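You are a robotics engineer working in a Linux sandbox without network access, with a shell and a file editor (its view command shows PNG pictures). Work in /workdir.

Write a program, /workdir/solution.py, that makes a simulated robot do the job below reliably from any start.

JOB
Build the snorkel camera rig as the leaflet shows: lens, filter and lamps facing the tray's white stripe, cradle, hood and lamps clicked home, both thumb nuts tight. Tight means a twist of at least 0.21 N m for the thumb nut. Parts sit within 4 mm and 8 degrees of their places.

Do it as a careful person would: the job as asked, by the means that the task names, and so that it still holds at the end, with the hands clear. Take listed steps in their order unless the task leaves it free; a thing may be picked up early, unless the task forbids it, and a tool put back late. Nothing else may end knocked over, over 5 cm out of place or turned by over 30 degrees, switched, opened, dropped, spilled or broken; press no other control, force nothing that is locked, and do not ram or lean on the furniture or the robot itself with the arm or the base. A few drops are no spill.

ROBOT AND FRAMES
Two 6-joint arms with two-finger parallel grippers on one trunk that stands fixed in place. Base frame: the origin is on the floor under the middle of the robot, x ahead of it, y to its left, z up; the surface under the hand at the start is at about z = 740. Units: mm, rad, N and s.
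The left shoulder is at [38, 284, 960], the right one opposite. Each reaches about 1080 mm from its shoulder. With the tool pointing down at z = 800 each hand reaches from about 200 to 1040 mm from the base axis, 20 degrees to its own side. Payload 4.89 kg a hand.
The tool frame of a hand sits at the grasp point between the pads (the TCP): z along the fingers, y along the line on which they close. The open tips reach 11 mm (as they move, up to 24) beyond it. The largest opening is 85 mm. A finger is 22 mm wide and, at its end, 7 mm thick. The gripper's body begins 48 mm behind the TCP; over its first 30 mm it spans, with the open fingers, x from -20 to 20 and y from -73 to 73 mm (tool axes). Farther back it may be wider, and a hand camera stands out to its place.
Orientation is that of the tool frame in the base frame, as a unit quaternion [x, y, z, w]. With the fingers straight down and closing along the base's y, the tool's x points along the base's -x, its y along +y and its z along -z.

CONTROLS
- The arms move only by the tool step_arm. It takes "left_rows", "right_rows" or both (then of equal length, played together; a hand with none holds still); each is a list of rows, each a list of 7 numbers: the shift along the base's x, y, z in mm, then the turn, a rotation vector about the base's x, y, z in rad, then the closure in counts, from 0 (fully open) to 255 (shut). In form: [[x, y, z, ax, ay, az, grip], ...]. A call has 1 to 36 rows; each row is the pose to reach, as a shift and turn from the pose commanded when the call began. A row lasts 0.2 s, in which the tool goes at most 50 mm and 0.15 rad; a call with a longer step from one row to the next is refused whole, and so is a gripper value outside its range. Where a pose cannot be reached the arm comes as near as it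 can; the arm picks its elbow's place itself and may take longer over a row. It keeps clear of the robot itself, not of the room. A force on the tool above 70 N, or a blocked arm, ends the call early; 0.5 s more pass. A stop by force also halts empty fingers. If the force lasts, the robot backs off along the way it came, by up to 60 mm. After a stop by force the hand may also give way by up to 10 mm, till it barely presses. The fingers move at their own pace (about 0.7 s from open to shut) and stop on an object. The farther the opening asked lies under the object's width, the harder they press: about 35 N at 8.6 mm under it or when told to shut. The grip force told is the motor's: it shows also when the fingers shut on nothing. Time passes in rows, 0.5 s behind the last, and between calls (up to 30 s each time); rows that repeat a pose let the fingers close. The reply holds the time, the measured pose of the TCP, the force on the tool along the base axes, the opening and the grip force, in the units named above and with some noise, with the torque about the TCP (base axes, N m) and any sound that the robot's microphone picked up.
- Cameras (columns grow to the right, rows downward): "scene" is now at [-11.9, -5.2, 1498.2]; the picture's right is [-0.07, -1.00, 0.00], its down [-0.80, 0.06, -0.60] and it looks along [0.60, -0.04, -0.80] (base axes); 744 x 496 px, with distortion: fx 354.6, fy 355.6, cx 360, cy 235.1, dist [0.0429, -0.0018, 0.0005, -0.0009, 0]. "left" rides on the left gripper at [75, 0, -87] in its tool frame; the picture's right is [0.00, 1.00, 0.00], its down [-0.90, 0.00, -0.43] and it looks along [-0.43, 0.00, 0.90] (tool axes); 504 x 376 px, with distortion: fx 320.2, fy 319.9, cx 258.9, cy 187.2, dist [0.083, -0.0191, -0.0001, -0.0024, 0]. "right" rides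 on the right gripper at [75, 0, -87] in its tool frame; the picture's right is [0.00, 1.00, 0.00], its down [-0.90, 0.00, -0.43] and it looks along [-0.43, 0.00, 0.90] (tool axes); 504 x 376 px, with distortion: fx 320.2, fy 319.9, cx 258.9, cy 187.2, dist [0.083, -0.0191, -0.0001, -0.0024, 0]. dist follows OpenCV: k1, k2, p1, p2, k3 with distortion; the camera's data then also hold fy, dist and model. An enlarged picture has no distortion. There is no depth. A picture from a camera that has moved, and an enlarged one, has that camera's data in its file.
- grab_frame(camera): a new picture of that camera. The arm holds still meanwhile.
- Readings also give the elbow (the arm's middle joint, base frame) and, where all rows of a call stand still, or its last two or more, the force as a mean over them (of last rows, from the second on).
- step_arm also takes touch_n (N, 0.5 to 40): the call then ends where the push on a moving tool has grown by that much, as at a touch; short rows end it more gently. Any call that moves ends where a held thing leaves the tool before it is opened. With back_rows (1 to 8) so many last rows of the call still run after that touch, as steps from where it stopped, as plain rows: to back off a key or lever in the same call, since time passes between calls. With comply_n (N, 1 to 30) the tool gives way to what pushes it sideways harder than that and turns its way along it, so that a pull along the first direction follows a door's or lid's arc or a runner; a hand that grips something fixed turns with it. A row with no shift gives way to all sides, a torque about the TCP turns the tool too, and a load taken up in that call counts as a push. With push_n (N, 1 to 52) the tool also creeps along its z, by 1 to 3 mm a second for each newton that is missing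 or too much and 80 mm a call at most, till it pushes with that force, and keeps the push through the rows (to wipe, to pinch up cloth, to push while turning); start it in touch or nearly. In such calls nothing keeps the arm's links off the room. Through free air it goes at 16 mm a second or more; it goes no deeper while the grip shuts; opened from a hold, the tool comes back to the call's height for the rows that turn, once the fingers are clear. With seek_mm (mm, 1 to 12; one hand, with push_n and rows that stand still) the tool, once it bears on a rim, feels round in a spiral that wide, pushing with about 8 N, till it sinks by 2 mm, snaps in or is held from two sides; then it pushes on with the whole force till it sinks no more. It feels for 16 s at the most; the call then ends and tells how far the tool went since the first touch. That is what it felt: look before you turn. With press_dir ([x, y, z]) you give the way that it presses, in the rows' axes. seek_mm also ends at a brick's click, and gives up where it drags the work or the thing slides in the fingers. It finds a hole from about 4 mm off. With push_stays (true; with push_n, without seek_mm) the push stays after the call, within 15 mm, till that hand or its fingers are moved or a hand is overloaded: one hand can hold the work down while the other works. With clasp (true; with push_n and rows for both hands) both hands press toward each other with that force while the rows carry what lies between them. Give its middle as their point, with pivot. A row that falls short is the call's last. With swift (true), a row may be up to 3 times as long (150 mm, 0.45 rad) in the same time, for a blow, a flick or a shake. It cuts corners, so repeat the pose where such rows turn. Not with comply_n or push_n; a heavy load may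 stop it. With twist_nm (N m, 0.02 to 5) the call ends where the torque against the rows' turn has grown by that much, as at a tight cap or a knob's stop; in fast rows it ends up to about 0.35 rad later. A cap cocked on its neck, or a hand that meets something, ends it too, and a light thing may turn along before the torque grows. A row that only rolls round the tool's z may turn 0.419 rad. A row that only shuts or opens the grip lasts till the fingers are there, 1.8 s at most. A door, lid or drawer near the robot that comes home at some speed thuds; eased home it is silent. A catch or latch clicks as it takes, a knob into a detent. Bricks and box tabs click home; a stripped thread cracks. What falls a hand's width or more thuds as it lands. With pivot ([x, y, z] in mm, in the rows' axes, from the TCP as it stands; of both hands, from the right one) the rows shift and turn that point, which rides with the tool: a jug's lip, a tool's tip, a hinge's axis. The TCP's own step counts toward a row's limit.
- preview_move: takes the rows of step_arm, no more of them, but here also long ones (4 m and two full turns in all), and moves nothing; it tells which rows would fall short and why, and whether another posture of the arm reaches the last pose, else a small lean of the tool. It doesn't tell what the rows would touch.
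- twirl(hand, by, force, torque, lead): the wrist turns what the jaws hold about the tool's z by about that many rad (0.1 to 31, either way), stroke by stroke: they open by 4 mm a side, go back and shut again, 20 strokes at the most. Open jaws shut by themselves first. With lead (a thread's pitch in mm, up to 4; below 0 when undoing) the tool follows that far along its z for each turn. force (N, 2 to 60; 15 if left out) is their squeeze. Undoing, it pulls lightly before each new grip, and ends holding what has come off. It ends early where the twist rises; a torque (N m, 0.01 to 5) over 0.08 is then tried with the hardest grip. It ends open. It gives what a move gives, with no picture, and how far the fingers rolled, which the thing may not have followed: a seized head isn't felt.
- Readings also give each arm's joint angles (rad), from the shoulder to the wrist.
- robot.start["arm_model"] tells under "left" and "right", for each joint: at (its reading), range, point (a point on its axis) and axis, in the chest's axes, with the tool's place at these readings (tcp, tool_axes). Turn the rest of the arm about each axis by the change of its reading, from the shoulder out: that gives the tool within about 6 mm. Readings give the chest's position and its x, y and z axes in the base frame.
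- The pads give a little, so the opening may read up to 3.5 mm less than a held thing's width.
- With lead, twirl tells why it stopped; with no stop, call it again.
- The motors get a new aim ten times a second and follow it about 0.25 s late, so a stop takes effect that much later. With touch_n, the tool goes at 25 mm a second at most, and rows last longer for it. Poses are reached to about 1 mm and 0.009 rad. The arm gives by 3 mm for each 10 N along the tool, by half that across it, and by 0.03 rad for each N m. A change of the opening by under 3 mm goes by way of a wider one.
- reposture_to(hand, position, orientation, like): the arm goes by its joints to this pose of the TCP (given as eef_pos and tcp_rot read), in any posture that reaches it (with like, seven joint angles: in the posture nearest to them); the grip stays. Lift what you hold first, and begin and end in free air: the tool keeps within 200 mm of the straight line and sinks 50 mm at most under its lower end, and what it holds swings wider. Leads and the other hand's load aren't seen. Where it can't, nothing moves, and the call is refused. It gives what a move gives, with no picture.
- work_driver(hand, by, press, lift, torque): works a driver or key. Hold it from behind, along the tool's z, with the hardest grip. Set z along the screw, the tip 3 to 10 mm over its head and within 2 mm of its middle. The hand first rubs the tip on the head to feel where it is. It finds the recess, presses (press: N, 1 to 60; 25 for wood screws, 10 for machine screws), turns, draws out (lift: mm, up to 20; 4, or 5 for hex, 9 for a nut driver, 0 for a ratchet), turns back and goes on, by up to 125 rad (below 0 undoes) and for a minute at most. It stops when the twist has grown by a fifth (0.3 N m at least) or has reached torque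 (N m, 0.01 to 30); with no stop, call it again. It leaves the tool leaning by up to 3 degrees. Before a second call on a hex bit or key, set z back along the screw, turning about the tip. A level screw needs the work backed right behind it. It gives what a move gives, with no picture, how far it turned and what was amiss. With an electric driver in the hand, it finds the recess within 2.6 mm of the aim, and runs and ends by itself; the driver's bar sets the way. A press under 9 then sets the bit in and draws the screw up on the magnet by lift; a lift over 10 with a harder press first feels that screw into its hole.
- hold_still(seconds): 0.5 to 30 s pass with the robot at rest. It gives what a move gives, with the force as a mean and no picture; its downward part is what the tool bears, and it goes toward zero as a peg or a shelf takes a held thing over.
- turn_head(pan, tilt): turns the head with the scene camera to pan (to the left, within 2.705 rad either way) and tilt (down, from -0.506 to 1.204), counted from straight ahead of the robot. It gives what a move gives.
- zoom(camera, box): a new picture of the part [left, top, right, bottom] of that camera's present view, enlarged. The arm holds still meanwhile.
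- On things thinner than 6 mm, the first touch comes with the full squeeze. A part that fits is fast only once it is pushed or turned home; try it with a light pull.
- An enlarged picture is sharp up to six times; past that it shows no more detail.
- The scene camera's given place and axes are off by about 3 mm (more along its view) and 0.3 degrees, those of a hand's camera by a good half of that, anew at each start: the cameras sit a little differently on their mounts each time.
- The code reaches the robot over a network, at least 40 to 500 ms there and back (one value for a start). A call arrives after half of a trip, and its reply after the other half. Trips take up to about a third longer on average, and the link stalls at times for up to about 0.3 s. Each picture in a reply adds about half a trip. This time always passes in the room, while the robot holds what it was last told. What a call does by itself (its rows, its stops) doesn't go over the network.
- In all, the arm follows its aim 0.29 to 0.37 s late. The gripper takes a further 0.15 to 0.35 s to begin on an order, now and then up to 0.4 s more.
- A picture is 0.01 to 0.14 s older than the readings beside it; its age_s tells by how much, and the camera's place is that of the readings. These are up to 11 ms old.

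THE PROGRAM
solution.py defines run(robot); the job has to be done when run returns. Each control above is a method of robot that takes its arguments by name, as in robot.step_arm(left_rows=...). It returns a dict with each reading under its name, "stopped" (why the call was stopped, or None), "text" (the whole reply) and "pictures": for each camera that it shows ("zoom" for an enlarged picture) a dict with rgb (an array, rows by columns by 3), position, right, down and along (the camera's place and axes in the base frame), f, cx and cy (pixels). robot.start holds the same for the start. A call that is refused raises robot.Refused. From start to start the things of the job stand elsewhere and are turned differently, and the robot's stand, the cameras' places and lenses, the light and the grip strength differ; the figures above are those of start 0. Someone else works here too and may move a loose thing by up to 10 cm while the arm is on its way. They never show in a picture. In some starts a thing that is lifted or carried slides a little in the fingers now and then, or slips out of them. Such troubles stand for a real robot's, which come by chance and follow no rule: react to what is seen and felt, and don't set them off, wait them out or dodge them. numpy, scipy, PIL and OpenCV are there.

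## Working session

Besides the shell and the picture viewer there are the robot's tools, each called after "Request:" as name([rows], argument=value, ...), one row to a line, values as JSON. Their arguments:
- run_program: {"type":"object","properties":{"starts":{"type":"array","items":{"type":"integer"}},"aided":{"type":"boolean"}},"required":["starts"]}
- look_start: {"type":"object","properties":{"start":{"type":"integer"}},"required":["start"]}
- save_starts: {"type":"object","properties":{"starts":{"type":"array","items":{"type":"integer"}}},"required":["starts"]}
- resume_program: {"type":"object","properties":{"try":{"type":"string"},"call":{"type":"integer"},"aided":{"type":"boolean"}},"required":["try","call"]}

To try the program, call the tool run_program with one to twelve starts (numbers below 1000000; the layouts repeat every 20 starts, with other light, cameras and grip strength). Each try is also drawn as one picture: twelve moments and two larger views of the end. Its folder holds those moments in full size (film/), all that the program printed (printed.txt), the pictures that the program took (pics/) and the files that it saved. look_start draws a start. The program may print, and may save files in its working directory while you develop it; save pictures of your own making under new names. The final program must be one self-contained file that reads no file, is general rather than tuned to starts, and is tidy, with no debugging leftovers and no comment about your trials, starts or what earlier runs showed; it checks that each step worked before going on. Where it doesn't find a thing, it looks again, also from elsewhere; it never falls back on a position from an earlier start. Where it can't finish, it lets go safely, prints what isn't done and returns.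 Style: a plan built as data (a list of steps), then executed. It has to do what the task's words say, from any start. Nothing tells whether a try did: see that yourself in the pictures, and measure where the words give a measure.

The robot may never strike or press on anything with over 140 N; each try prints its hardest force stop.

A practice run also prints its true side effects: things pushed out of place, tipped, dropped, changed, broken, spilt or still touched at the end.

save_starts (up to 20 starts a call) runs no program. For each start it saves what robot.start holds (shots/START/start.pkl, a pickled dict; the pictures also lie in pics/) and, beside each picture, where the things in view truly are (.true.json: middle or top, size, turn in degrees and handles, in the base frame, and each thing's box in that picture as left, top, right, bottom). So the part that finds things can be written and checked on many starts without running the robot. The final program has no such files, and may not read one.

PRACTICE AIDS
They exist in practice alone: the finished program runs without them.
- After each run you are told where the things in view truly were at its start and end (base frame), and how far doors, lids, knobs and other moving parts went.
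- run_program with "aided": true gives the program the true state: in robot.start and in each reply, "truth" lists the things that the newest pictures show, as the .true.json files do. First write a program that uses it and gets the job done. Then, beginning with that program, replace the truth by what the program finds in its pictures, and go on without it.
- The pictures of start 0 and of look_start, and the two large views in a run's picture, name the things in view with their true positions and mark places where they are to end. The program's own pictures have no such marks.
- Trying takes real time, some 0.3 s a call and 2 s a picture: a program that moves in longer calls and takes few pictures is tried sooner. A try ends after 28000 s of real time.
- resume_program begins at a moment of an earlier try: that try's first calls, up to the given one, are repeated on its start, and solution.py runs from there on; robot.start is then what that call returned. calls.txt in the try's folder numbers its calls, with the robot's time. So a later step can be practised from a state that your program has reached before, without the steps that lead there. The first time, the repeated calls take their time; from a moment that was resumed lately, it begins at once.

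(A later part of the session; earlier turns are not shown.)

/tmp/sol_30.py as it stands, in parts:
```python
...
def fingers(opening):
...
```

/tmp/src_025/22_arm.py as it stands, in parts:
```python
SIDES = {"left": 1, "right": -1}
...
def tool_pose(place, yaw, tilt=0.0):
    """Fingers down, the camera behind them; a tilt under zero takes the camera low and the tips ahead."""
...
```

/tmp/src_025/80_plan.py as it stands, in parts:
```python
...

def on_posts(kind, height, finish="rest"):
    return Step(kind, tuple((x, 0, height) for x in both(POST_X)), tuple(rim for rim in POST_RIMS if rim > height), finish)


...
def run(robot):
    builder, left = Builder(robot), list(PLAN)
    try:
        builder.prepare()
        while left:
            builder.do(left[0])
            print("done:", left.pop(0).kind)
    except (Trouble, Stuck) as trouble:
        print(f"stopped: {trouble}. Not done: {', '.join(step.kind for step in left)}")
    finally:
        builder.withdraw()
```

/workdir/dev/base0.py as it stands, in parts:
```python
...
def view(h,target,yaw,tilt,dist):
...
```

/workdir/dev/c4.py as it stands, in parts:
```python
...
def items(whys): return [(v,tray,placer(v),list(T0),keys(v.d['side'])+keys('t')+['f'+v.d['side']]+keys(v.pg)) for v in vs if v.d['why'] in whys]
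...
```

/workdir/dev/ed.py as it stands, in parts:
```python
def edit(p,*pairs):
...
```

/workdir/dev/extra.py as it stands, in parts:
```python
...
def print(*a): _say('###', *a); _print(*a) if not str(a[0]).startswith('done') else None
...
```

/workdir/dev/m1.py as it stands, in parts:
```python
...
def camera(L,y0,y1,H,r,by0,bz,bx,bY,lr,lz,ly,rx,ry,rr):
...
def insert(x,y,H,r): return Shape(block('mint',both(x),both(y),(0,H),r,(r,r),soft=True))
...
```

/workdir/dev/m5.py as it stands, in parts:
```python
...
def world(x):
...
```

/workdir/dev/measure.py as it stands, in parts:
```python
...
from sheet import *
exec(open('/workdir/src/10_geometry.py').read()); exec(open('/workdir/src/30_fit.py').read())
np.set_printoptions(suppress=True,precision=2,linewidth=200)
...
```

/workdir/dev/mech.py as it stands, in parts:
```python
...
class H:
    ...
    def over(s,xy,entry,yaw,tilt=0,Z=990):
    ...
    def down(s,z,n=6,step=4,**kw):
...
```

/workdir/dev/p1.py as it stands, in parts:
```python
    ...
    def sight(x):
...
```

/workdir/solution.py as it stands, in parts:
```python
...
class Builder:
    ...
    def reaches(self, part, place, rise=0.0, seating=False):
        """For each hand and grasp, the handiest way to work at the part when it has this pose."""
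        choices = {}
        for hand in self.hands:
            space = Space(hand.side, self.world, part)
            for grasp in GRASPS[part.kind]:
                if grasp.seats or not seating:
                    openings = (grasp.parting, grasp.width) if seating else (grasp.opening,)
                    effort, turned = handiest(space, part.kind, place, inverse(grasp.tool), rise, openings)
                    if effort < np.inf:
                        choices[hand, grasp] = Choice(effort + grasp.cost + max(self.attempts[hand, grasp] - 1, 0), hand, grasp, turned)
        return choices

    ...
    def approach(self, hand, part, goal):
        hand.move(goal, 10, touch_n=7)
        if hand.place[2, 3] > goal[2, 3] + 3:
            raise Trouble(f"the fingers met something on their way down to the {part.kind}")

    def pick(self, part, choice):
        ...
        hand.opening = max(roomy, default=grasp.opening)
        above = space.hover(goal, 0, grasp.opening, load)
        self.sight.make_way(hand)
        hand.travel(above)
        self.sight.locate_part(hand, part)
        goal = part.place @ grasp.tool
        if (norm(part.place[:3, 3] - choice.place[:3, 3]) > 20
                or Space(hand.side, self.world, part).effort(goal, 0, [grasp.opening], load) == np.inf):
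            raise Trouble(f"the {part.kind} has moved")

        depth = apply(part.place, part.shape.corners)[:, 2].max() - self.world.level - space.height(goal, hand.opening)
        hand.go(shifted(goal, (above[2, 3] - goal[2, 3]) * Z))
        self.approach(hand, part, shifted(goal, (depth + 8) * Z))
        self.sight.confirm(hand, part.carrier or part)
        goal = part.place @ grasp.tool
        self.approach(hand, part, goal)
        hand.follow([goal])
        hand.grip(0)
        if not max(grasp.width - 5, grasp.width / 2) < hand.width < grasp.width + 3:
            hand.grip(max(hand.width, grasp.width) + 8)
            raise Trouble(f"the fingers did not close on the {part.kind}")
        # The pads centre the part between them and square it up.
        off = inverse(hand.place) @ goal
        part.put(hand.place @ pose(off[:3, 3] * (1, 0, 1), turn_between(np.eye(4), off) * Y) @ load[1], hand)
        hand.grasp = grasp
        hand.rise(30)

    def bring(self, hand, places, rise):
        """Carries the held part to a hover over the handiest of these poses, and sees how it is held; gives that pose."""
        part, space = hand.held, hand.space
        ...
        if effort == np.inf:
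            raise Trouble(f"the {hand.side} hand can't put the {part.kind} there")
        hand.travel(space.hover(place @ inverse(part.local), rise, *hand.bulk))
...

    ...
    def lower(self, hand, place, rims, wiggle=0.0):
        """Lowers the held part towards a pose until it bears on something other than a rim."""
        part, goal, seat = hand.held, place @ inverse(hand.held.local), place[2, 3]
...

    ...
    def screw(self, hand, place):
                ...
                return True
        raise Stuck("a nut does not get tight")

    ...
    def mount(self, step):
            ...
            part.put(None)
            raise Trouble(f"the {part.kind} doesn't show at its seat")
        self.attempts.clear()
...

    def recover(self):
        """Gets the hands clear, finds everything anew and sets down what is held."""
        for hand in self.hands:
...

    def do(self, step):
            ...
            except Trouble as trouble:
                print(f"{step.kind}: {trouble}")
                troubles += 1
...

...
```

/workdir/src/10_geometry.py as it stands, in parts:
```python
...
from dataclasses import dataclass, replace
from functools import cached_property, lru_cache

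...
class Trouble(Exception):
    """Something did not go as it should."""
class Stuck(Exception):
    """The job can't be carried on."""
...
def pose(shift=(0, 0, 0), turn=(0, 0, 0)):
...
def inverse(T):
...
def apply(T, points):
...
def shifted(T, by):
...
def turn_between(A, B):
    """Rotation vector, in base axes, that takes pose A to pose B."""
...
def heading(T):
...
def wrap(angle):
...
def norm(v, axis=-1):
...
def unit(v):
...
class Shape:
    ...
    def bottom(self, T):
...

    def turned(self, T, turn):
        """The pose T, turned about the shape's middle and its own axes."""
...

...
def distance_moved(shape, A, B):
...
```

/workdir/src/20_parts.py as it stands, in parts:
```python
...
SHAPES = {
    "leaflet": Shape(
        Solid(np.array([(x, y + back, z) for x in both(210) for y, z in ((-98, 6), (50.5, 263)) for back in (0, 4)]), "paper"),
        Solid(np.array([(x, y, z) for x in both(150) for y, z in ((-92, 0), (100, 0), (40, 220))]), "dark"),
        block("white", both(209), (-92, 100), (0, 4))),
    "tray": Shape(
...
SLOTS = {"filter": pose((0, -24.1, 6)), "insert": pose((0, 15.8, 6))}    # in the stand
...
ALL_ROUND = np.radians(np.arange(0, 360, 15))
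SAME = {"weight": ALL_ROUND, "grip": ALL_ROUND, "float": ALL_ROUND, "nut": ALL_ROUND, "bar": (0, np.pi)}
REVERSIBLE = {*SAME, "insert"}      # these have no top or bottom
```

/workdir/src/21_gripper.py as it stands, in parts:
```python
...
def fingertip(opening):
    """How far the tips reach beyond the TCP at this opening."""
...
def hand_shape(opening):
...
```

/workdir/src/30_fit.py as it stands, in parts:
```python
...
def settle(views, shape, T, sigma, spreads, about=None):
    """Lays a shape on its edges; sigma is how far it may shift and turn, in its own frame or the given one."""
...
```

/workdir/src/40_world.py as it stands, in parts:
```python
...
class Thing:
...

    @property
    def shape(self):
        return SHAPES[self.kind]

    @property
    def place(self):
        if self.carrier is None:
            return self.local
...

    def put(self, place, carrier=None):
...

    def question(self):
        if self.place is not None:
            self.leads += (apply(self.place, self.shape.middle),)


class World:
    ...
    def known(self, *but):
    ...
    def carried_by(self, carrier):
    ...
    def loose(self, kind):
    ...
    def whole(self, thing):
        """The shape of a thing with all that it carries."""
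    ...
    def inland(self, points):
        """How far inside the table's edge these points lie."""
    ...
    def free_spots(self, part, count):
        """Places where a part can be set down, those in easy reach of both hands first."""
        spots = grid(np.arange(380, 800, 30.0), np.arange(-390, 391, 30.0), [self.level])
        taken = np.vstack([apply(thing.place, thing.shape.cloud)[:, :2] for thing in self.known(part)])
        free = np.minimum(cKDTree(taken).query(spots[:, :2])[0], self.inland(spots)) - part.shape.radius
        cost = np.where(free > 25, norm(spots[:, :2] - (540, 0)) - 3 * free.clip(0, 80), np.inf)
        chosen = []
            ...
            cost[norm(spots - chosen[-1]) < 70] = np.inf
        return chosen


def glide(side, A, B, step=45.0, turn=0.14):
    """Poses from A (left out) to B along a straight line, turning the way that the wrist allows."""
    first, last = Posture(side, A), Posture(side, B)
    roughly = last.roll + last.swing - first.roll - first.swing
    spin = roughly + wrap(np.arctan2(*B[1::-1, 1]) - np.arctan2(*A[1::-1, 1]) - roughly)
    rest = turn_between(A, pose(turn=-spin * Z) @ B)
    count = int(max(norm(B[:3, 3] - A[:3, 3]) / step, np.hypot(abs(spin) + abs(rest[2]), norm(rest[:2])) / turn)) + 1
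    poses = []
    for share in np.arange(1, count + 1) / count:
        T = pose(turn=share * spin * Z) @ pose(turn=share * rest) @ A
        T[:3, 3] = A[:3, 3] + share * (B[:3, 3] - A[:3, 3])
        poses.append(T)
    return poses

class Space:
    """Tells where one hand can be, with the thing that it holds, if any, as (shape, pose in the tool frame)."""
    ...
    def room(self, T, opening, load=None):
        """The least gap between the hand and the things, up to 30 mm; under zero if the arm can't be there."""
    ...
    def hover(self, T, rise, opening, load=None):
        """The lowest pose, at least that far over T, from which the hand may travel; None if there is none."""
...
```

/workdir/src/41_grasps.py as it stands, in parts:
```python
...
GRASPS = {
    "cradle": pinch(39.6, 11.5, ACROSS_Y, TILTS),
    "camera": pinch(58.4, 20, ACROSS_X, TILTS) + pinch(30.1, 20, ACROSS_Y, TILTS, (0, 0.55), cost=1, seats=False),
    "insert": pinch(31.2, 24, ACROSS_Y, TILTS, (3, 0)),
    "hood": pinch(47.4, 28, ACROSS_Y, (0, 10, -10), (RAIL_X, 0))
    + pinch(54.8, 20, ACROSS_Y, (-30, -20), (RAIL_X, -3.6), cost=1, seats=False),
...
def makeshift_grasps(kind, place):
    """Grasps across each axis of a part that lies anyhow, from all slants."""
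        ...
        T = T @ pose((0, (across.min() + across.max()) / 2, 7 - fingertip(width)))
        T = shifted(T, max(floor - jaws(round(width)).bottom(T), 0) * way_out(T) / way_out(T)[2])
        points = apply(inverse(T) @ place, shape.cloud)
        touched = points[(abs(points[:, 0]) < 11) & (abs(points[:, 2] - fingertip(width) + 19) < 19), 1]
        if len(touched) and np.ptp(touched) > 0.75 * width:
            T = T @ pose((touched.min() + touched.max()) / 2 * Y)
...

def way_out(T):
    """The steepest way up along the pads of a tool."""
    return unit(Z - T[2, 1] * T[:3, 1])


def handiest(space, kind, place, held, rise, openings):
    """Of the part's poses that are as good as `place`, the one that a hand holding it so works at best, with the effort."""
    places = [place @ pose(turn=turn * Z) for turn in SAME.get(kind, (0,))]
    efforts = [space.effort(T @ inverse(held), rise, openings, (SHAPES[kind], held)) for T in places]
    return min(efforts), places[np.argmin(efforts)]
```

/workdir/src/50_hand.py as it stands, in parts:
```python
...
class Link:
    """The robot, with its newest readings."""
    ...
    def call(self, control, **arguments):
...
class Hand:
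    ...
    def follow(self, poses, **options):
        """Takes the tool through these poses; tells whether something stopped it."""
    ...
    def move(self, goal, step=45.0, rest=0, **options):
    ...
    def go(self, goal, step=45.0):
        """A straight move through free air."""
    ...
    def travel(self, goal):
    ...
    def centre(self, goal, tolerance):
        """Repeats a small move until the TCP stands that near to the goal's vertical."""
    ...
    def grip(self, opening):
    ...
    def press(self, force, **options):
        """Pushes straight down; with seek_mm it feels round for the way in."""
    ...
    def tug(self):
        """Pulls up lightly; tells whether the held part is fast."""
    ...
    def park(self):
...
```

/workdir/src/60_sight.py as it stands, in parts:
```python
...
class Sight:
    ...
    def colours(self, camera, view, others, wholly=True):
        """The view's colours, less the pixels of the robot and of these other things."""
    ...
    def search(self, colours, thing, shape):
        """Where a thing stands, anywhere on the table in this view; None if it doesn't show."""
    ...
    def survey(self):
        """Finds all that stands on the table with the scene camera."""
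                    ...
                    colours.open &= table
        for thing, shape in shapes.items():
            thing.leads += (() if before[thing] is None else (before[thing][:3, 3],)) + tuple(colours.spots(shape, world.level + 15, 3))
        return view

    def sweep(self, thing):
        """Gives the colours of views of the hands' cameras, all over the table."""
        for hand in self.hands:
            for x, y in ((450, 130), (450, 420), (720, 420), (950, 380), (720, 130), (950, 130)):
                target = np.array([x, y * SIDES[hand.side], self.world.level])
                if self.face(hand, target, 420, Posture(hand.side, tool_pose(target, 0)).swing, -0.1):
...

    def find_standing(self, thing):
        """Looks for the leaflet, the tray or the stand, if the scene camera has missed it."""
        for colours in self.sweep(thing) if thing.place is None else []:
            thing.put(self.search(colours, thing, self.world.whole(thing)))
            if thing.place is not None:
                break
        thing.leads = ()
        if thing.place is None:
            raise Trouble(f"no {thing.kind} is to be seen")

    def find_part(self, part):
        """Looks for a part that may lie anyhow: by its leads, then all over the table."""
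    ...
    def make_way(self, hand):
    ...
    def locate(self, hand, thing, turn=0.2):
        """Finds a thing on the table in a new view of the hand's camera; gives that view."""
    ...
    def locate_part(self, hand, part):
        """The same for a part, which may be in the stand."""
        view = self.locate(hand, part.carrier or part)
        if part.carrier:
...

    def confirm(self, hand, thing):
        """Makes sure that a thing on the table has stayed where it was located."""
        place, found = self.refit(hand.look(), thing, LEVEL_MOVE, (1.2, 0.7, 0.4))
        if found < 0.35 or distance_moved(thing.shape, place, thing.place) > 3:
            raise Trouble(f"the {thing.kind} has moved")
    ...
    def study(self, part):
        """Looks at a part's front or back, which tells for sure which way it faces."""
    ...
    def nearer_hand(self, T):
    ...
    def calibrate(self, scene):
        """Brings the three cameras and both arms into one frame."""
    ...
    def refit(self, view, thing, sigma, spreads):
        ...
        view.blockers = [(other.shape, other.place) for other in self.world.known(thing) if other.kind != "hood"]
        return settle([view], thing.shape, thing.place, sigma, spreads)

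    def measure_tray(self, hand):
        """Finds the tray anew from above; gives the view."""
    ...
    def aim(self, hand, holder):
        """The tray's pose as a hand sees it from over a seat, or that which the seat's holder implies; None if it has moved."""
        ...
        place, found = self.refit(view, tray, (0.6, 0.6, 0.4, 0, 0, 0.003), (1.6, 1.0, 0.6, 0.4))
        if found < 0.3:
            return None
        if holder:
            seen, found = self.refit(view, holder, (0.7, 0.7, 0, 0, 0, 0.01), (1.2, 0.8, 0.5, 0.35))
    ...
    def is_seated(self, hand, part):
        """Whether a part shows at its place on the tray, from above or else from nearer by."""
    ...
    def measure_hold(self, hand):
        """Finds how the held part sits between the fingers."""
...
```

```bash
cd /workdir && cat dev/ed.py dev/build.py dev/fake.py dev/lg.sh dev/holds.py dev/p6.py dev/mem.py dev/r1.py dev/r8.py
```

```text
def edit(p,*pairs):
    s=open(p).read()
    for a,b in pairs:
        if isinstance(a,tuple):
            i=s.index(a[0]); j=s.index(a[1],i) if a[1] else len(s); s=s[:i]+b+s[j:]
        else:
            assert s.count(a)==1,(p,a,s.count(a)); s=s.replace(a,b)
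    open(p,'w').write(s)
import glob,sys
def source(upto='99'):
    return '\n\n'.join(open(f).read().strip('\n')+'\n' for f in sorted(glob.glob('/workdir/src/*.py')) if f.split('/')[-1][:2]<=upto)
def load(upto='99'):
    import types
    m=types.ModuleType('sol'); sys.modules['sol']=m
    open('/tmp/sol_%s.py'%upto,'w').write(source(upto))
    exec(compile(source(upto),'/tmp/sol_%s.py'%upto,'exec'),m.__dict__); return m
if __name__=='__main__':
    s=source()
    if len(sys.argv)>1: s+='\n\n'+open(sys.argv[1]).read()
    open('/workdir/solution.py','w').write(s); print(s.count('\n'),'lines')
"""kinematic dry run of the whole plan with stubbed sight"""
import sys,time,pickle; sys.path.insert(0,'/workdir/dev')
import build,numpy as np
from scipy.spatial.transform import Rotation as Ro
m=build.load('99')
class R:
    class Refused(Exception): pass
    def __init__(s,i):
        s.start=pickle.load(open(f'/workdir/shots/{i}/start.pkl','rb')); s.t=0; s.calls=0
        s.T={k:m.pose(s.start[k+'_eef_pos'],Ro.from_quat(s.start[k+'_tcp_rot']).as_rotvec()) for k in m.SIDES}; s.w={k:85 for k in m.SIDES}
    def reply(s,**k):
        s.calls+=1; d=dict(stopped=None); d.update(k)
        for h in m.SIDES: d.update({h+'_eef_pos':s.T[h][:3,3].tolist(),h+'_tcp_rot':Ro.from_matrix(s.T[h][:3,:3]).as_quat(),h+'_gripper_width':s.w[h]})
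        return d
    def step_arm(s,**k):
        h='left' if 'left_rows' in k else 'right'; rows=k[h+'_rows']; T0=s.T[h]; hand=[x for x in s.B.hands if x.side==h][0]; assert len(rows)<=36
        s.t+=.8; prev=T0
        for r in rows:
            T=m.pose(turn=r[3:6])@T0; T[:3,3]=T0[:3,3]+r[:3]
            d=m.norm(T[:3,3]-prev[:3,3]); assert d<=50 and m.norm(m.turn_between(prev,T))<=.15,(d,m.norm(m.turn_between(prev,T)))
            assert m.Posture(h,T).spare>-3 and abs(m.Posture(h,T).roll-m.Posture(h,prev).roll)<1
            s.t+=max(.2,d/25 if 'touch_n' in k else 0); prev=T
            s.T[h]=T
            if hand.held and 'touch_n' in k:
                z=(T@hand.held.local)[2,3]-s.floor
                if z<0: T[2,3]-=z; return s.reply(stopped='touch',heard='snap')
        s.w[h]=85*(1-r[6]/255) if r[6]<255 else s.next_w
        return s.reply()
    def twirl(s,**k): s.t+=160; return s.reply(stopped='torque')
def dry(i,world=None,verbose=True):
    r=R(i%20); B=r.B=m.Builder(r); S=B.sight; out=[]
    things,outline=world or pickle.load(open(f'/workdir/dev/world{i}.pkl','rb'))
    def survey():
        for h in B.hands: h.park()
        for t,(k,T) in zip(B.world.things,things):
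            if t.carrier is None and t.local is None: t.local=T
        B.world.outline=outline
    def calibrate(scene):
        tray=B.world.tray; n=0
        for hand in B.hands:
            for yaw,tilt,distance in ((-1.9,.1,280),(0,-.35,330),(1.9,.1,280)):
                n+=S.face(hand,tray.place[:3,3]+50*m.Z,distance,m.Posture(hand.side,m.tool_pose(tray.place[:3,3],0)).swing+yaw,tilt)
        tray.doubt=0
        if n<6: out.append('CAL%d'%n)
    def measure_tray(hand):
        hand.look=lambda *a:None; S.refit=lambda v,t,*a:(t.place,1); m.Sight.measure_tray(S,hand)
    S.survey=survey; S.calibrate=calibrate; S.locate=lambda *a:None; S.confirm=lambda *a:None; S.locate_part=lambda *a:None; S.measure_hold=lambda *a:None; S.measure_tray=measure_tray; S.is_seated=lambda *a:True; S.aim=lambda *a:B.world.tray.place
    pick,seat,sd=B.pick,B.seat,B.set_down
    def pick2(part,c):
        r.next_w=c.grasp.width; out.append('%s:%s%d/%.0f'%(part.kind[:3],c.hand.side[0],round(np.degrees(np.arcsin(c.grasp.tool[2,0]))),c.effort)); pick(part,c)
    def seat2(h,step,s_): r.floor=740+s_[2]+7.4*(step.kind=='nut'); seat(h,step,s_)
    def sd2(h,p): r.floor=740; out.append('RELAY'); sd(h,p)
    B.pick,B.seat,B.set_down=pick2,seat2,sd2
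    m.print=lambda *a:out.append('['+' '.join(a)+']') if not a[0].startswith('done') else 0
    t0=time.time()
    try:
        B.prepare()
        for st in m.PLAN: B.do(st)
    except (m.Trouble,m.Stuck) as e: out.append('FAIL %s'%e)
    B.withdraw()
    o=[x for k,x in enumerate(out) if x not in out[max(0,k-1):k] or x[0]!='[']
    print(i,' '.join(o if verbose else [x for k,x in enumerate(o) if x[0] in '[FCR' or o[k+1:k+2]==['RELAY']])[:900],'| sim %.0f s, %d calls, cpu %.0f s'%(r.t,r.calls,time.time()-t0),flush=True)
if __name__=='__main__':
    for i in eval(sys.argv[1]): dry(i,verbose=len(sys.argv)<3)
#!/bin/bash
# lg.sh RUN pattern before after
grep -B$3 -A$4 -- "$2" /workdir/runs/$1/log.txt | sed -E 's/ \[[0-9]+MB[^]]*\]//; s/ bias .*//; s/\.0([],])/\1/g; s/-0([],])/0\1/g; s/, /,/g; s/ +$//' | cut -c1-${5:-150}
"""in-hand shifts measured in runs"""
import sys,re
for run in sys.argv[1:]:
    L=open('/workdir/runs/%s/log.txt'%run).read().split('\n'); out=[]
    for i,l in enumerate(L):
        if l.startswith('> measure_hold'):
            S=[]
            for x in L[i+2:]:
                g=re.match(r"\s+settle \['(\w+)'\] d \[(.*?)\] \[(.*?)\] share (\S+)",x)
                if not g: break
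                S.append((float(g[4]),g[1],eval(g[2]),eval(g[3])))
            if S:
                f,k,d,r=S[0]; b=max(S)
                if abs(d[0])>1.8 or abs(d[1])>1.8 or abs(r[2])>.05 or b[0]>f+.05: out.append('%s(%.1f,%.1f,%.2f|%.2f%s)'%(k,d[0],d[1],r[2],f,'' if b[0]<f+.05 else ' best %.2f'%b[0]))
    print(run,' '.join(out))
import sys,time; sys.path.insert(0,'dev')
from data import *; from sheet import *; import build,cv2
m=build.load('60'); M=pickle.load(open('dev/scene_mounts.pkl','rb'))
ims=[]
class R:
    Refused=KeyError
    def __init__(s,i):
        s.start=pickle.load(open(f'shots/{i}/start.pkl','rb')); s.t=[p for p,_ in tiles(i)]; s.k=0
        s.start.update(left_eef_pos=[400,600,1080],right_eef_pos=[400,-600,1080],left_tcp_rot=[0,1,0,0],right_tcp_rot=[0,1,0,0])
    def turn_head(s,**k): return {}
    def zoom(s,**k): s.k+=1; return {'pictures':{'zoom':s.t[(s.k-1)%4]}}
W={}
for s in eval(sys.argv[1]):
    t0=time.time(); L=m.Link(R(s)); w=m.World(); S=m.Sight(L,w,[m.Hand(L,w,k) for k in m.SIDES]); P=poses(m,s)
    v=S.survey(); line=''
    fix=v.told@m.pose(M[s][:3],M[s][3:])
    for t in w.things:
        k=t.kind; T=t.place
        if T is None: line+=' %s NONE'%k; continue
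        v2=m.View(dict(rgb=v.rgb[:2,:2],right=fix[:3,0],down=fix[:3,1],along=fix[:3,2],position=fix[:3,3],f=v.f,cx=v.centre[0]+.5,cy=v.centre[1]+.5))
        T=T.copy(); T[:3,3]=v2.at_height(v.project(T[:3,3]),T[2,3]); t.fixed=T
        e=min([(m.norm(B[:2,3]-T[:2,3]),np.degrees(m.wrap(m.heading(B)-m.heading(T)))) for a,B in P if a==k] or [(0,0)])
        if k=='lamp' and e[0]>100: e=(0,0)
        x=('' if e[0]<2 else ' D%.0f'%e[0])+('' if abs(e[1])<4 or k in m.SAME else ' A%.0f'%e[1])
        if x: line+=' '+k+x
        if k=='leaflet': line+=' (%.0f %.0f %.0f)'%(*T[:2,3],np.degrees(m.heading(T)))
    pickle.dump(([(t.kind,getattr(t,'fixed',None)) for t in w.things],w.outline),open(f'/workdir/dev/world{s}.pkl','wb'))
    t1=time.time(); old=[t.place for t in w.things]
    if len(sys.argv)>2:
        S.survey(); line+=' | again %.0fs '%(time.time()-t1)+' '.join('%s %.0f'%(t.kind,m.norm(o[:3,3]-t.place[:3,3]) if t.place is not None else -1) for t,o in zip(w.things,old) if o is not None and (t.place is None or m.norm(o[:3,3]-t.place[:3,3])>1.5))
    print(s,line,'%.0fs'%(t1-t0),flush=True)
    ims.append(draw(m,v,v.blockers)[:700,200:1250])
sheet(ims[:4],'pics/a.png',cols=2,gamma=1,scale=0.8)
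import sys,tracemalloc,resource; sys.argv=['',"[]"]; exec(open('dev/p6.py').read().split('W={}')[0])
def rss(): return resource.getrusage(0).ru_maxrss//1024
print('loaded',rss())
for cls,n in ((m.Colours,'__init__'),(m.Colours,'score'),(m.Colours,'spots'),(m.Shape,'hides'),(m.View,'edge_strength'),(m.View,'__init__'),(m,'trace'),(m,'stitch')):
    def w(f,n):
        def g(*a,**k):
            r0=rss(); r=f(*a,**k)
            if rss()>r0+8: print(n,r0,rss())
            return r
        return g
    setattr(cls,n,w(getattr(cls,n),n))
L=m.Link(R(14)); w=m.World(); S=m.Sight(L,w,[m.Hand(L,w,k) for k in m.SIDES]); v=S.survey(); print(v.size,rss())
"""all locate views: prior-settled share / colour score, vs truth"""
import sys,glob; sys.path.insert(0,'dev')
import build,views,data,numpy as np
m=build.load()
def scene(v):
    W=m.World(); W.level=v.d['level']; W.outline=v.d['outline']
    for t,(k,T,c) in zip(W.things,v.d['things']):
        t.carrier=None; t.local=T
    for t,(k,T,c) in zip(W.things,v.d['things']):
        if c=='stand' and W.stand.place is not None and T is not None: t.put(T,W.stand)
        if c=='tray' and W.tray.place is not None and T is not None: t.put(T,W.tray)
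    return W
def target(run,v):
    n=int(v.name[1:]); L=open('runs/%s/log.txt'%run).read().split('\n')
    i=[k for k,l in enumerate(L) if l.startswith('  %d look'%n)][0]
    j=[k for k in range(i) if L[k].startswith('> '+v.d['why'])][-1]
    w=L[j].split(); return w[3] if len(w)>3 and w[3][0]!='[' else None
def nearest(W,v,kind):
    c=v.at_height(v.size/2,760)
    return min([t for t in W.things if t.kind==kind and t.place is not None and (t.carrier is None)],key=lambda t:m.norm(t.place[:2,3]-c[:2]),default=None)
if __name__=='__main__':
  for run in sys.argv[1:]:
    S=m.Sight(None,None,None)
    for v in views.run(m,run):
        if v.d['why']!='locate': continue
        W=S.world=scene(v); k=target(run,v); t=nearest(W,v,k)
        if t is None or k=='tray': continue
        sh=W.whole(t); c=S.colours(v.d['side'],v,W.known(t,*W.carried_by(t)))
        sp=np.array([3,2,1.2,.7])*max(v.reach(t.place[:3,3])/v.f,.6)
        T,share=m.settle(v,sh,t.place,(4,4,0,0,0,.1),sp); (sc,),(ar,)=c.score(sh,T[None])
        print(run[4:],v.name,k,'d %.1f share %.2f col %.2f sum %.2f'%(m.distance_moved(sh,T,t.place),share,sc/ar,sc/ar+3*share),flush=True)
"""replay measure_hold; nut colours"""
import sys,types; sys.path.insert(0,'dev')
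import r1,views,numpy as np,collections,cv2
m=r1.m; R=collections.defaultdict(list); N=[]
for run in sys.argv[2:]:
    S=m.Sight(None,None,None)
    for v in views.run(m,run):
        why=v.d['why']; W=S.world=r1.scene(v)
        if why=='locate' and 'nut' in sys.argv[1] and r1.target(run,v)=='nut':
            t=r1.nearest(W,v,'nut'); c=S.colours(v.d['side'],v,W.known(t)); T=m.settle(v,t.shape,t.place,(4,4,0,0,0,0),(3,2,1.2,.7))[0]
            a=np.arange(0,6.28,.3); sh=np.log(m.sample(v.rgb,v.project(m.apply(T,np.column_stack([9.5*np.cos(a),9.5*np.sin(a),0*a+14]))))+12)-S.table_colour[v.d['side']]
            (sc,),(ar,)=c.score(t.shape,T[None]); N.append('%.2f %.2f %.2f (%.1f)'%(sh.mean(),(sh[:,0]-sh[:,1]).mean(),(sh[:,2]-sh[:,1]).mean(),sc/ar))
        if why=='locate': S.colours(v.d['side'],v,W.known()) if v.d['side'] not in S.table_colour else 0
        if why!='measure_hold': continue
        t=[t for t,(k,T,c) in zip(W.things,v.d['things']) if c in('left','right')][0]
        if t.kind not in sys.argv[1] and sys.argv[1]!='all': continue
        h=types.SimpleNamespace(held=t,place=v.d['tool'],look=lambda p:v,side=v.d['side'],grasp=None); P=t.place.copy(); t.put(P,h); pads=h.place@m.SLIDE
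        try: S.measure_hold(h); Q=t.place; d=pads[:3,:3].T@(m.apply(Q,t.shape.middle)-m.apply(P,t.shape.middle)); r=pads[:3,:3].T@m.turn_between(P,Q); R[t.kind].append('%.1f,%.1f,%.1f/%d,%d,%d'%(*d,*(100*r).round()))
        except m.Trouble: R[t.kind].append('TROUBLE')
for k in R: print(k,' '.join(R[k]))
print(' | '.join(N))
```

```bash
cd /workdir && cat > src/70_work.py <<'EOF'
# ----------------------------------------------------------------------------
# Handling the parts
# ----------------------------------------------------------------------------

@dataclass
class Choice:
    effort: float
    hand: Hand = None
    grasp: Grasp = None
    place: np.ndarray = None    # the part's pose, of those that are the same to it, that the grasp refers to


def least(choices):
    return min(choices, key=lambda choice: choice.effort, default=Choice(np.inf))


def direct(picks, puts):
    """The best of the picks whose hand and grasp also serve for putting the part down."""
    return least(replace(picks[key], effort=picks[key].effort + puts[key].effort) for key in picks if key in puts)


class Handler:
    """Picks parts up, carries them and sets them down."""

    def __init__(self, robot):
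        self.link, self.world = Link(robot), World()
        self.hands = [Hand(self.link, self.world, side) for side in SIDES]
        self.sight = Sight(self.link, self.world, self.hands)
        self.attempts = Counter()   # how often each hand and grasp were used in vain

    def reaches(self, part, place, rise=0.0, seating=False):
        """For each hand and grasp, the handiest way to work at the part when it has this pose."""
        choices = {}
        for hand in self.hands:
            space = Space(hand.side, self.world, part)
            for grasp in GRASPS[part.kind]:
                if grasp.seats or not seating:
                    openings = (grasp.parting, grasp.width) if seating else (grasp.opening,)
                    effort, turned = handiest(space, part.kind, [place], inverse(grasp.tool), rise, openings)
                    if effort < np.inf:
                        choices[hand, grasp] = Choice(effort + grasp.cost + max(self.attempts[hand, grasp] - 1, 0), hand, grasp, turned)
        return choices

    def approach(self, hand, part, goal):
        hand.move(goal, 10, touch_n=7)
        if hand.place[2, 3] > goal[2, 3] + 3:
            raise Trouble(f"the fingers met something on their way down to the {part.kind}")

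    def pick(self, part, choice):
        """Closes a hand on a part."""
        hand, grasp = choice.hand, choice.grasp
        self.attempts[hand, grasp] += 1
        load = (part.shape, inverse(grasp.tool))
        part.put(choice.place, part.carrier)
        space = Space(hand.side, self.world, part)
        goal = part.place @ grasp.tool
        roomy = [opening for opening in grasp.opening + np.array([4, 10]) if opening <= 85 and space.room(goal, opening) > 3]
        hand.opening = max(roomy, default=grasp.opening)
        above = space.hover(goal, 0, grasp.opening, load)
        self.sight.make_way(hand)
        hand.travel(above)
        self.sight.locate_part(hand, part)
        goal = part.place @ grasp.tool
        if (norm(part.place[:3, 3] - choice.place[:3, 3]) > 20
                or Space(hand.side, self.world, part).effort(goal, 0, [grasp.opening], load) == np.inf):
            raise Trouble(f"the {part.kind} has moved")

        depth = part.shape.top(part.place) - self.world.level - space.height(goal, hand.opening)
        near = shifted(goal, (depth + 8) * way_out(goal))
        hand.go(shifted(near, (above[2, 3] - near[2, 3]) * Z))
        self.approach(hand, part, near)
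        self.sight.confirm(hand, part.carrier or part)
        goal = part.place @ grasp.tool
        self.approach(hand, part, goal)
        hand.follow([goal])
        hand.grip(0)
        if not grasp.narrowest < hand.width < grasp.opening - 3:
            hand.grip(max(hand.width + 8, grasp.parting))
            raise Trouble(f"the fingers did not close on the {part.kind}")
        # The pads centre the part between them and square it up.
        off = inverse(hand.place) @ goal
        part.put(hand.place @ pose(off[:3, 3] * (1, 0, 1), turn_between(np.eye(4), off) * Y) @ load[1], hand)
        hand.grasp = grasp

    def bring(self, hand, places, rise):
        """Carries the held part to a hover over the handiest of these poses; gives that pose, and whether the hold showed."""
        part = hand.held
        hand.rise()
        for _ in range(3):
            held, space = part.local, hand.space
            effort, place = handiest(space, part.kind, places, held, rise, [hand.grasp.parting])
            if effort == np.inf:
                raise Trouble(f"the {hand.side} hand can't put the {part.kind} there")
            hand.travel(space.hover(place @ inverse(held), rise, *hand.bulk))
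            shown = self.sight.measure_hold(hand)
            if distance_moved(part.shape, held, part.local) < 5:
                break
        return place, shown

    def lower(self, hand, place, rims, wiggle=0.0):
        """Lowers the held part towards a pose until it bears on something other than a rim."""
        part, goal, seat = hand.held, place @ inverse(hand.held.local), place[2, 3]
        rims = [self.world.level + rim for rim in rims]
        hand.go(shifted(goal, (hand.place[2, 3] - goal[2, 3]) * Z))
        ends = [rim + above for rim in rims for above in (7, 3)] + [seat - 4]
        self.link.heard, rubbed = "", np.inf
        while True:
            heights = [part.place[2, 3]]
            end = max([end for end in ends if end < heights[0] - 2.5], default=seat - 4)
            while heights[-1] > end:
                slow = any(-8 < heights[-1] - rim < 7 for rim in rims + [seat])
                heights.append(max(heights[-1] - (2 if slow else 5), end))
            turns = [sum(wiggle * np.sin(np.pi / 4 * np.clip(rim - height, 0, 8)) for rim in rims) for height in heights]
            poses = [shifted(goal, (height - seat) * Z) @ pose(turn=turn * Z) for height, turn in zip(heights, turns)]
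            if not hand.follow(poses[1:], touch_n=5) and end > seat and part.place[2, 3] < heights[0] - 1:
                continue
            height = part.place[2, 3]
            caught = [rim for rim in rims if abs(rim - height) < 2.3]
            if "snap" in self.link.heard or height < seat + 1.5 or height > rubbed - 2:
                return
            if caught:
                rims.remove(caught[0])
                hand.press(6, seek_mm=2.5)
                if not seat + 1.5 < part.place[2, 3] < caught[0] - 2.3:
                    return
            else:
                rubbed = height
            goal = shifted(goal, (part.place - place)[:3, 3] * (1, 1, 0))

    def let_go(self, hand, place, carrier=None):
        part = hand.held
        part.put(place, carrier)
        part.doubt, part.upset = 0 if carrier else Thing.doubt, not carrier and place[2, 2] < 0.99
        hand.grip(hand.grasp.parting)

    def set_down(self, hand, places):
        """Sets the held part down in one of these poses, on the table or in the stand."""
        part, stand = hand.held, self.world.stand
        place, _ = self.bring(hand, places, 0)
        if part.shape.bottom(place) > self.world.level + 3:
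            slot = inverse(stand.place) @ place
            self.sight.locate(hand, stand)
            self.lower(hand, stand.place @ slot, [stand.shape.high[2]])
            self.let_go(hand, stand.place @ slot, stand)
        else:
            self.lower(hand, place, [])
            self.let_go(hand, place)
        hand.rise(30)

    def put_away(self, hand):
        """Sets the held part down as near to upright as its hold allows."""
        part = hand.held
        for places in self.world.rests(part):
            if handiest(hand.space, part.kind, places, part.local, 0, [hand.grasp.parting])[0] < np.inf:
                self.set_down(hand, places)
                part.question()
                return
        raise Trouble(f"there is no place for the {part.kind}")

    def relay(self, part, picks, seatings):
        """Moves a part to where it can be picked up for its seat; tells whether there is such a place."""
        options = []
        for place in next(self.world.rests(part), []):
            there = self.reaches(part, place)
            pick = direct(picks, there)
            options.append((pick.effort + direct(there, seatings).effort, pick, place))
        effort, pick, place = min(options, key=lambda option: option[0], default=(np.inf, None, None))
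        if effort < np.inf:
            self.pick(part, pick)
            self.set_down(pick.hand, [place])
        return effort < np.inf

    def makeshift_picks(self, part, place):
        """The ways to pick up a part that lies anyhow, the best first."""
        picks, grasps = [], makeshift_grasps(part.kind, place)
        for hand in self.hands:
            space = Space(hand.side, self.world, part)
            for grasp in grasps:
                effort = space.effort(place @ grasp.tool, 0, [grasp.opening], (part.shape, inverse(grasp.tool)))
                if effort < np.inf:
                    picks.append(Choice(effort + grasp.cost, hand, grasp, place))
        return sorted(picks, key=lambda pick: pick.effort)

    def salvage(self, part):
        """Picks a part up as it lies and sets it down in the open, as near to upright as can be; tells whether it could."""
        picks = self.makeshift_picks(part, part.place)
        spaces = {hand: Space(hand.side, self.world, part) for hand in self.hands}
        # After attempts in vain, chance has a say, so that the same one is not made over and over.
        chance = np.random.default_rng(self.attempts[part]).random(len(picks)) * self.attempts[part] / 2
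        for places in self.world.rests(part) if picks else []:
            options = []
            for pick, luck in zip(picks, chance):
                held = shifted(inverse(pick.grasp.tool), -1.5 * Z) if pick.grasp.tool[2, 2] > -0.99 else inverse(pick.grasp.tool)
                effort, _ = handiest(spaces[pick.hand], part.kind, places, held, 0, [pick.grasp.parting, pick.grasp.width])
                if effort < np.inf:
                    options.append(replace(pick, effort=pick.effort + effort + luck))
                if len(options) == 12:
                    break
            if options:
                self.attempts[part] += 1
                self.pick(part, least(options))
                self.put_away(least(options).hand)
                return True
        return False

    def shove(self, part):
        """Pushes a part along one of its axes, with shut fingers, to where it can be picked up; tells whether it could."""
        shape, place, options = part.shape, part.place, []
        spaces = {hand: Space(hand.side, self.world, part) for hand in self.hands}
        gap = partial(spaces[self.hands[0]].gap, shape)
        for k, sign in itertools.product(np.flatnonzero(abs(place[2, :3]) < 0.5), (1, -1)):
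            way = unit(sign * place[:3, k] * (1, 1, 0))
            behind = apply(place, shape.middle) - (shape.half[k] + 22) * way
            behind[2] = shape.bottom(place) + fingertip(0) + 2.5
            starts = [(hand, tool_pose(behind, np.arctan2(way[1], way[0]) + turn)) for hand in self.hands for turn in (0, np.pi)]
            for distance in range(20, 141, 20):
                there = shifted(place, distance * way)
                starts = [(hand, T) for hand, T in starts if spaces[hand].room(shifted(T, (distance + 11) * way), 0) > 0.3]
                if not starts or gap(there) < min(gap(place), 3) - 1 or self.world.inland(apply(there, shape.corners)).min() < 10:
                    break
                effort = least(self.makeshift_picks(part, there)).effort + distance / 200
                options += [(effort + spaces[hand].effort(T, 0, [0], None), hand, T, distance, way) for hand, T in starts]
        effort, hand, start, distance, way = min(options, key=lambda option: option[0], default=[np.inf] * 5)
        if effort < np.inf:
            part.question()
            self.sight.make_way(hand)
            hand.grip(0)
            hand.travel(hand.space.hover(start, 0, 0))
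            self.approach(hand, part, start)
            hand.move(shifted(start, (distance + 11) * way), 5, touch_n=12)
            part.put(shifted(place, max((hand.place - start)[:3, 3] @ way - 11, 0) * way))
            part.question()
            hand.go(shifted(hand.place, -10 * way))
            hand.rise()
        return effort < np.inf
EOF
cat > src/75_build.py <<'EOF'
# ----------------------------------------------------------------------------
# Building
# ----------------------------------------------------------------------------

OVER_RIM = 28.0     # how far over its first rim a part is brought before it is lined up
BY_RELAY = 25.0     # the effort that is counted for setting a part down on the way
TIGHT = 0.3         # N m


@dataclass(frozen=True)
class Step:
    kind: str
    seats: tuple    # in the tray's frame; every part faces the same way as the tray
    rims: tuple     # heights at which the part may catch on its way down
    finish: str     # "rest", "slide", "click" or "screw"
    holder: str = ""        # the mounted part that has the seat, if it has play on the tray
    wiggle: float = 0.0     # the turn to and fro that helps a long part's far end over a rim

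    def rise(self, seat):
        return self.rims[0] - seat[2] + OVER_RIM


class Builder(Handler):
    """Carries out the steps of a plan."""

    # The ways to finish: each tells whether the held part, lowered towards this pose, is home.

    def rest(self, hand, place):
        if 2 < hand.held.place[2, 3] - place[2, 3] < 7:
            hand.press(8)
        return abs(hand.held.place[2, 3] - place[2, 3]) < 3.2

    def slide(self, hand, place):
        """A ring that is well down its post goes the rest of the way by itself."""
        return self.rest(hand, place) or hand.held.place[2, 3] < place[2, 3] + 20

    def click(self, hand, place):
        for force in (10, 20):
            if "snap" not in self.link.heard and hand.held.place[2, 3] < place[2, 3] + 17:
                hand.press(force)
        return "snap" in self.link.heard or (self.rest(hand, place) and hand.tug())

    def screw(self, hand, place):
        nut = hand.held
        if nut.place[2, 3] > place[2, 3] + 12:
            return False
        hand.press(4)
        on_axis = shifted(place, (nut.place[2, 3] - place[2, 3]) * Z) @ hand.grasp.tool
        self.let_go(hand, nut.place, self.world.tray)
        hand.centre(on_axis, 0.4)
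        for _ in range(7):
            stopped = self.link.call("twirl", hand=hand.side, by=22, force=15, torque=TIGHT, lead=1.0)["stopped"]
            hand.opening = max(hand.width, hand.grasp.parting)
            if stopped and "torque" in stopped:
                return True
        raise Stuck("a nut does not get tight")

    def finish(self, hand, step, place, local):
        """Brings the held part home, lets go and sees that it is seated; False if it is still in the hand."""
        part, tray = hand.held, self.world.tray
        if not getattr(self, step.finish)(hand, place):
            hand.rise()
            return False
        if hand.held:
            self.let_go(hand, part.place, tray)
        part.local = local
        hand.rise(30)
        if not self.sight.is_seated(hand, part):
            part.put(part.place)
            part.upset = True
            part.question()
            raise Trouble(f"the {part.kind} doesn't show at its seat")
        self.attempts.clear()
        self.world.caution = 1.0
        return True

    def seat(self, hand, step, seat):
        """Carries the held part to its seat and mounts it there."""
        tray = self.world.tray
        holder = next((thing for thing in self.world.carried_by(tray) if thing.kind == step.holder), None)
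        for _ in range(3):
            place, shown = self.bring(hand, [tray.place @ pose(seat)], step.rise(seat))
            if not shown:
                raise Trouble(f"the {step.kind} doesn't show in the {hand.side} hand")
            local, seen = inverse(tray.place) @ place, self.sight.aim(hand, holder)
            if seen is not None:
                self.lower(hand, seen @ local, step.rims, step.wiggle)
                if self.finish(hand, step, seen @ local, local):
                    return
            self.sight.measure_tray(hand)
        raise Trouble(f"the {step.kind} does not go onto its seat")

    def seatings(self, part, step, seat):
        return self.reaches(part, self.world.tray.place @ pose(seat), step.rise(seat), True)

    def free_seats(self, step):
        taken = [part.local[:3, 3] for part in self.world.carried_by(self.world.tray) if part.kind == step.kind]
        return [seat for seat in step.seats if all(norm(seat - place) > 20 for place in taken)]

    def resume(self, part, step):
        """Takes hold of a part that lies on its seat, or nearly, and mounts it; tells whether it lay so."""
        local = inverse(self.world.tray.place) @ part.place
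        turns = SAME.get(part.kind, (0, np.pi) if part.kind in SLOTS else (0,))
        for seat in self.free_seats(step):
            off = local[:3, 3] - seat
            if norm(off[:2]) < 3.5 and off[2] < 12 and local[2, 2] > 0.99 and abs(wrap(heading(local) + turns)).min() < 0.14:
                choice = least(self.seatings(part, step, seat).values())
                if choice.hand:
                    self.pick(part, replace(choice, place=shifted(choice.place, max(off[2], 0) * Z)))
                    self.link.heard = ""
                    if not self.finish(choice.hand, step, choice.place, inverse(self.world.tray.place) @ choice.place):
                        self.seat(choice.hand, step, seat)
                    return True
        return False

    def choose(self, step):
        """Which part goes to which seat next, with the ways to pick it up and those to seat it."""
        parts, seats = self.world.loose(step.kind), self.free_seats(step)
        picks = {part: self.reaches(part, part.place) for part in parts}
        seatings = {seat: self.seatings(parts[0], step, seat) for seat in seats}
        efforts = {(part, seat): direct(picks[part], seatings[seat]).effort for part in parts for seat in seats}
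        pairs = min((list(zip(order, seats)) for order in itertools.permutations(parts)),
                    key=lambda pairs: sum(min(efforts[pair], BY_RELAY) for pair in pairs))
        part, seat = min(pairs, key=efforts.get)
        return part, seat, picks[part], seatings[seat]

    def work_free(self, part):
        """Moves a part that has no way to its seat as it lies; tells whether it could."""
        return not part.carrier and (self.salvage(part) or (self.world.caution <= 0 and self.shove(part)))

    def advance(self, step):
        """Mounts one part of this step or brings one nearer to that; tells whether there was a way."""
        for part in self.world.loose(step.kind):
            if part.leads or part.place is None:
                self.sight.find_part(part)
            if part.upset:
                return self.resume(part, step) or self.work_free(part)
            if part.kind not in SAME and not part.carrier and not part.studied:
                self.sight.study(part)
        part, seat, picks, seatings = self.choose(step)
        choice = direct(picks, seatings)
        if choice.effort > BY_RELAY:
            return self.relay(part, picks, seatings) if picks else self.work_free(part)
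        self.pick(part, choice)
        self.seat(choice.hand, step, seat)
        return True

    def prepare(self):
        self.sight.calibrate(self.sight.survey())

    def recover(self):
        """Gets the hands clear, finds everything anew and sets down what is held."""
        for hand in self.hands:
            hand.rise()
        self.sight.survey()
        for hand in self.hands:
            if hand.held:
                self.put_away(hand)
        self.sight.measure_tray(self.sight.nearer_hand(self.world.tray.place))

    def do(self, step):
        troubles = 0
        for _ in range(24):
            if not self.free_seats(step) or troubles > 5 or self.world.caution < -1:
                break
            try:
                for part in self.world.loose(step.kind) if troubles > 1 else []:
                    part.question()
                if troubles:
                    self.recover()
                if not self.advance(step):
                    self.world.caution -= 1
                troubles = 0
            except Trouble as trouble:
                print(f"{step.kind}: {trouble}")
                troubles += 1
        if self.free_seats(step):
            raise Stuck(f"found no way to mount the {step.kind}")

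    def withdraw(self):
        for hand in self.hands:
            with suppress(Trouble):
                hand.rise()
                if hand.held:
                    self.put_away(hand)
            with suppress(Trouble):
                hand.park()
EOF
cat > /tmp/e1.py <<'EOF'
import sys; sys.path.insert(0,'/workdir/dev')
from ed import edit
edit('/workdir/src/10_geometry.py',
 ("from functools import cached_property, lru_cache","from functools import cached_property, lru_cache, partial"),
 ("""    def turned(self, T, turn):""","""    def top(self, T):
        return apply(T, self.corners)[:, 2].max()

    def turned(self, T, turn):"""))
edit('/workdir/src/40_world.py',
 ("""            self.leads += (apply(self.place, self.shape.middle),)""","""            self.leads = (apply(self.place, self.shape.middle), *self.leads)"""),
 ("""        taken = np.vstack([apply(thing.place, thing.shape.cloud)[:, :2] for thing in self.known(part)])
        free = np.minimum(cKDTree(taken).query(spots[:, :2])[0], self.inland(spots)) - part.shape.radius
""","""        taken = np.vstack([apply(thing.place, thing.shape.cloud) for thing in self.known(part)]
                          + [lead for thing in self.things if thing is not part for lead in thing.leads])
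        free = np.minimum(cKDTree(taken[:, :2]).query(spots[:, :2])[0], self.inland(spots)) - part.shape.radius
"""),
 ("""        return chosen

""","""        return chosen

    def rests(self, part):
        \"\"\"Gives lists of poses in which a part can be left: upright, then on an end, on a side and upside down.\"\"\"
        shape, spots, is_round = part.shape, self.free_spots(part, 5), SAME.get(part.kind) is ALL_ROUND
        if part.kind == "filter" and self.stand.place is not None:
            yield [self.stand.place @ SLOTS[part.kind] @ pose(turn=turn * Z) for turn in (0, np.pi)]
        upright = [0 * X, 2 * X] if part.kind in REVERSIBLE and part.upset else [0 * X]
        for quarter_turns in [upright] if is_round else [upright, [Y, -Y], [X, -X], [2 * X]]:
            lying = [pose(turn=turn * np.pi / 2) @ pose(-shape.middle) for turn in quarter_turns]
            half = abs(lying[0][:3, :3]) @ shape.half
            if half[:2].min() > 0.15 * half[2]:
                yaws = [0] if is_round else ALL_ROUND[::3]
                yield [pose(spot + half[2] * Z, yaw * Z) @ T for spot in spots for yaw in yaws for T in lying]

"""))
edit('/workdir/src/41_grasps.py',
 ("""    @property
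    def parting(self):""","""    @property
    def narrowest(self):
        \"\"\"The least opening at which the part may be taken to be held.\"\"\"
        return max(self.width - 5 if self.seats else 0.7 * self.width, self.width / 2)

    @property
    def parting(self):"""),
 ("""* way_out(T) / way_out(T)[2])""","""* way_out(T))"""),
 ("""        if len(touched) and np.ptp(touched) > 0.75 * width:""","""        if len(touched) and np.ptp(touched) > 0.75 * width and hand_shape(round(width + 4)).distance(points).min() > 0:"""),
 (("def way_out(T):",None),'''def way_out(T):
    """The steepest way up along the pads of a tool, for each mm of height."""
    return (Z - T[2, 1] * T[:3, 1]) / (1 - T[2, 1] ** 2)


def handiest(space, kind, places, held, rise, openings):
    """Of these poses of a part and those that are the same to it, the best for a hand that holds it so, with the effort."""
    places = [place @ pose(turn=turn * Z) for place in places for turn in SAME.get(kind, (0,))]
    options = [(space.effort(T @ inverse(held), rise, openings, (SHAPES[kind], held)), T) for T in places]
    return min(options, key=lambda option: option[0], default=(np.inf, None))
'''))
edit('/workdir/src/60_sight.py',
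 ("""        \"\"\"Finds all that stands on the table with the scene camera.\"\"\"""","""        \"\"\"Finds all that stands on the table with the scene camera; gives its view.\"\"\""""),
 ("""        for thing, shape in shapes.items():
            thing.leads += (() if before[thing] is None else (before[thing][:3, 3],)) + tuple(colours.spots(shape, world.level + 15, 3))
        return view
""","""        for thing, shape in shapes.items():
            thing.leads = (*colours.spots(shape, world.level + 15, 3), *thing.leads)
            thing.put(before[thing])
            thing.question()
        for thing in (world.leaflet, world.tray, world.stand):
            if thing in shapes:
                self.find_standing(thing)
        return view
"""),
 (("    def find_standing(self, thing):","    def find_part("),'''    def find_standing(self, thing):
        """Looks all over the table for the leaflet, the tray or the stand."""
        places = (self.search(colours, thing, self.world.whole(thing)) for colours in self.sweep(thing))
        thing.put(next((place for place in places if place is not None), thing.place))
        thing.leads = ()
        if thing.place is None:
            raise Trouble(f"no {thing.kind} is to be seen")

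'''),
 ("""        \"\"\"The same for a part, which may be in the stand.\"\"\"
        view""","""        \"\"\"The same for a part, which may be in the stand or lie anyhow.\"\"\"
        if part.upset:
            self.confirm(hand, part, 8)
            return
        view"""),
 ("""    def confirm(self, hand, thing):
        \"\"\"Makes sure that a thing on the table has stayed where it was located.\"\"\"""","""    def confirm(self, hand, thing, tolerance=3):
        \"\"\"Makes sure that a thing has stayed where it was found.\"\"\""""),
 ("thing.place) > 3:","thing.place) > tolerance:"),
 ("""        return settle([view], thing.shape, thing.place, sigma, spreads)
""","""        about = pose(apply(thing.place, thing.shape.middle)) if thing.upset else None
        return settle([view], thing.shape, thing.place, sigma, spreads, about)
"""),
 ("""        \"\"\"Finds how the held part sits between the fingers.\"\"\"""","""        \"\"\"Finds how the held part sits between the fingers; tells whether it showed.\"\"\""""),
 ("""        if found < 0.3:
            raise Trouble(f"the {part.kind} doesn't show in the {hand.side} hand")
        part.put(place, hand)""","""        if found > 0.3:
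            part.put(place, hand)
        return found > 0.3"""))
edit('/workdir/src/80_plan.py',
 ('finish="rest"):','finish="slide"):'),
 ("except (Trouble, Stuck) as trouble:","except Exception as trouble:"))
EOF
python /tmp/e1.py && cat src/80_plan.py | tail -15
```

```text
    on_posts("lamp", 155, "click"),
]


def run(robot):
    builder, left = Builder(robot), list(PLAN)
    try:
        builder.prepare()
        while left:
            builder.do(left[0])
            print("done:", left.pop(0).kind)
    except Exception as trouble:
        print(f"stopped: {trouble}. Not done: {', '.join(step.kind for step in left)}")
    finally:
        builder.withdraw()
```

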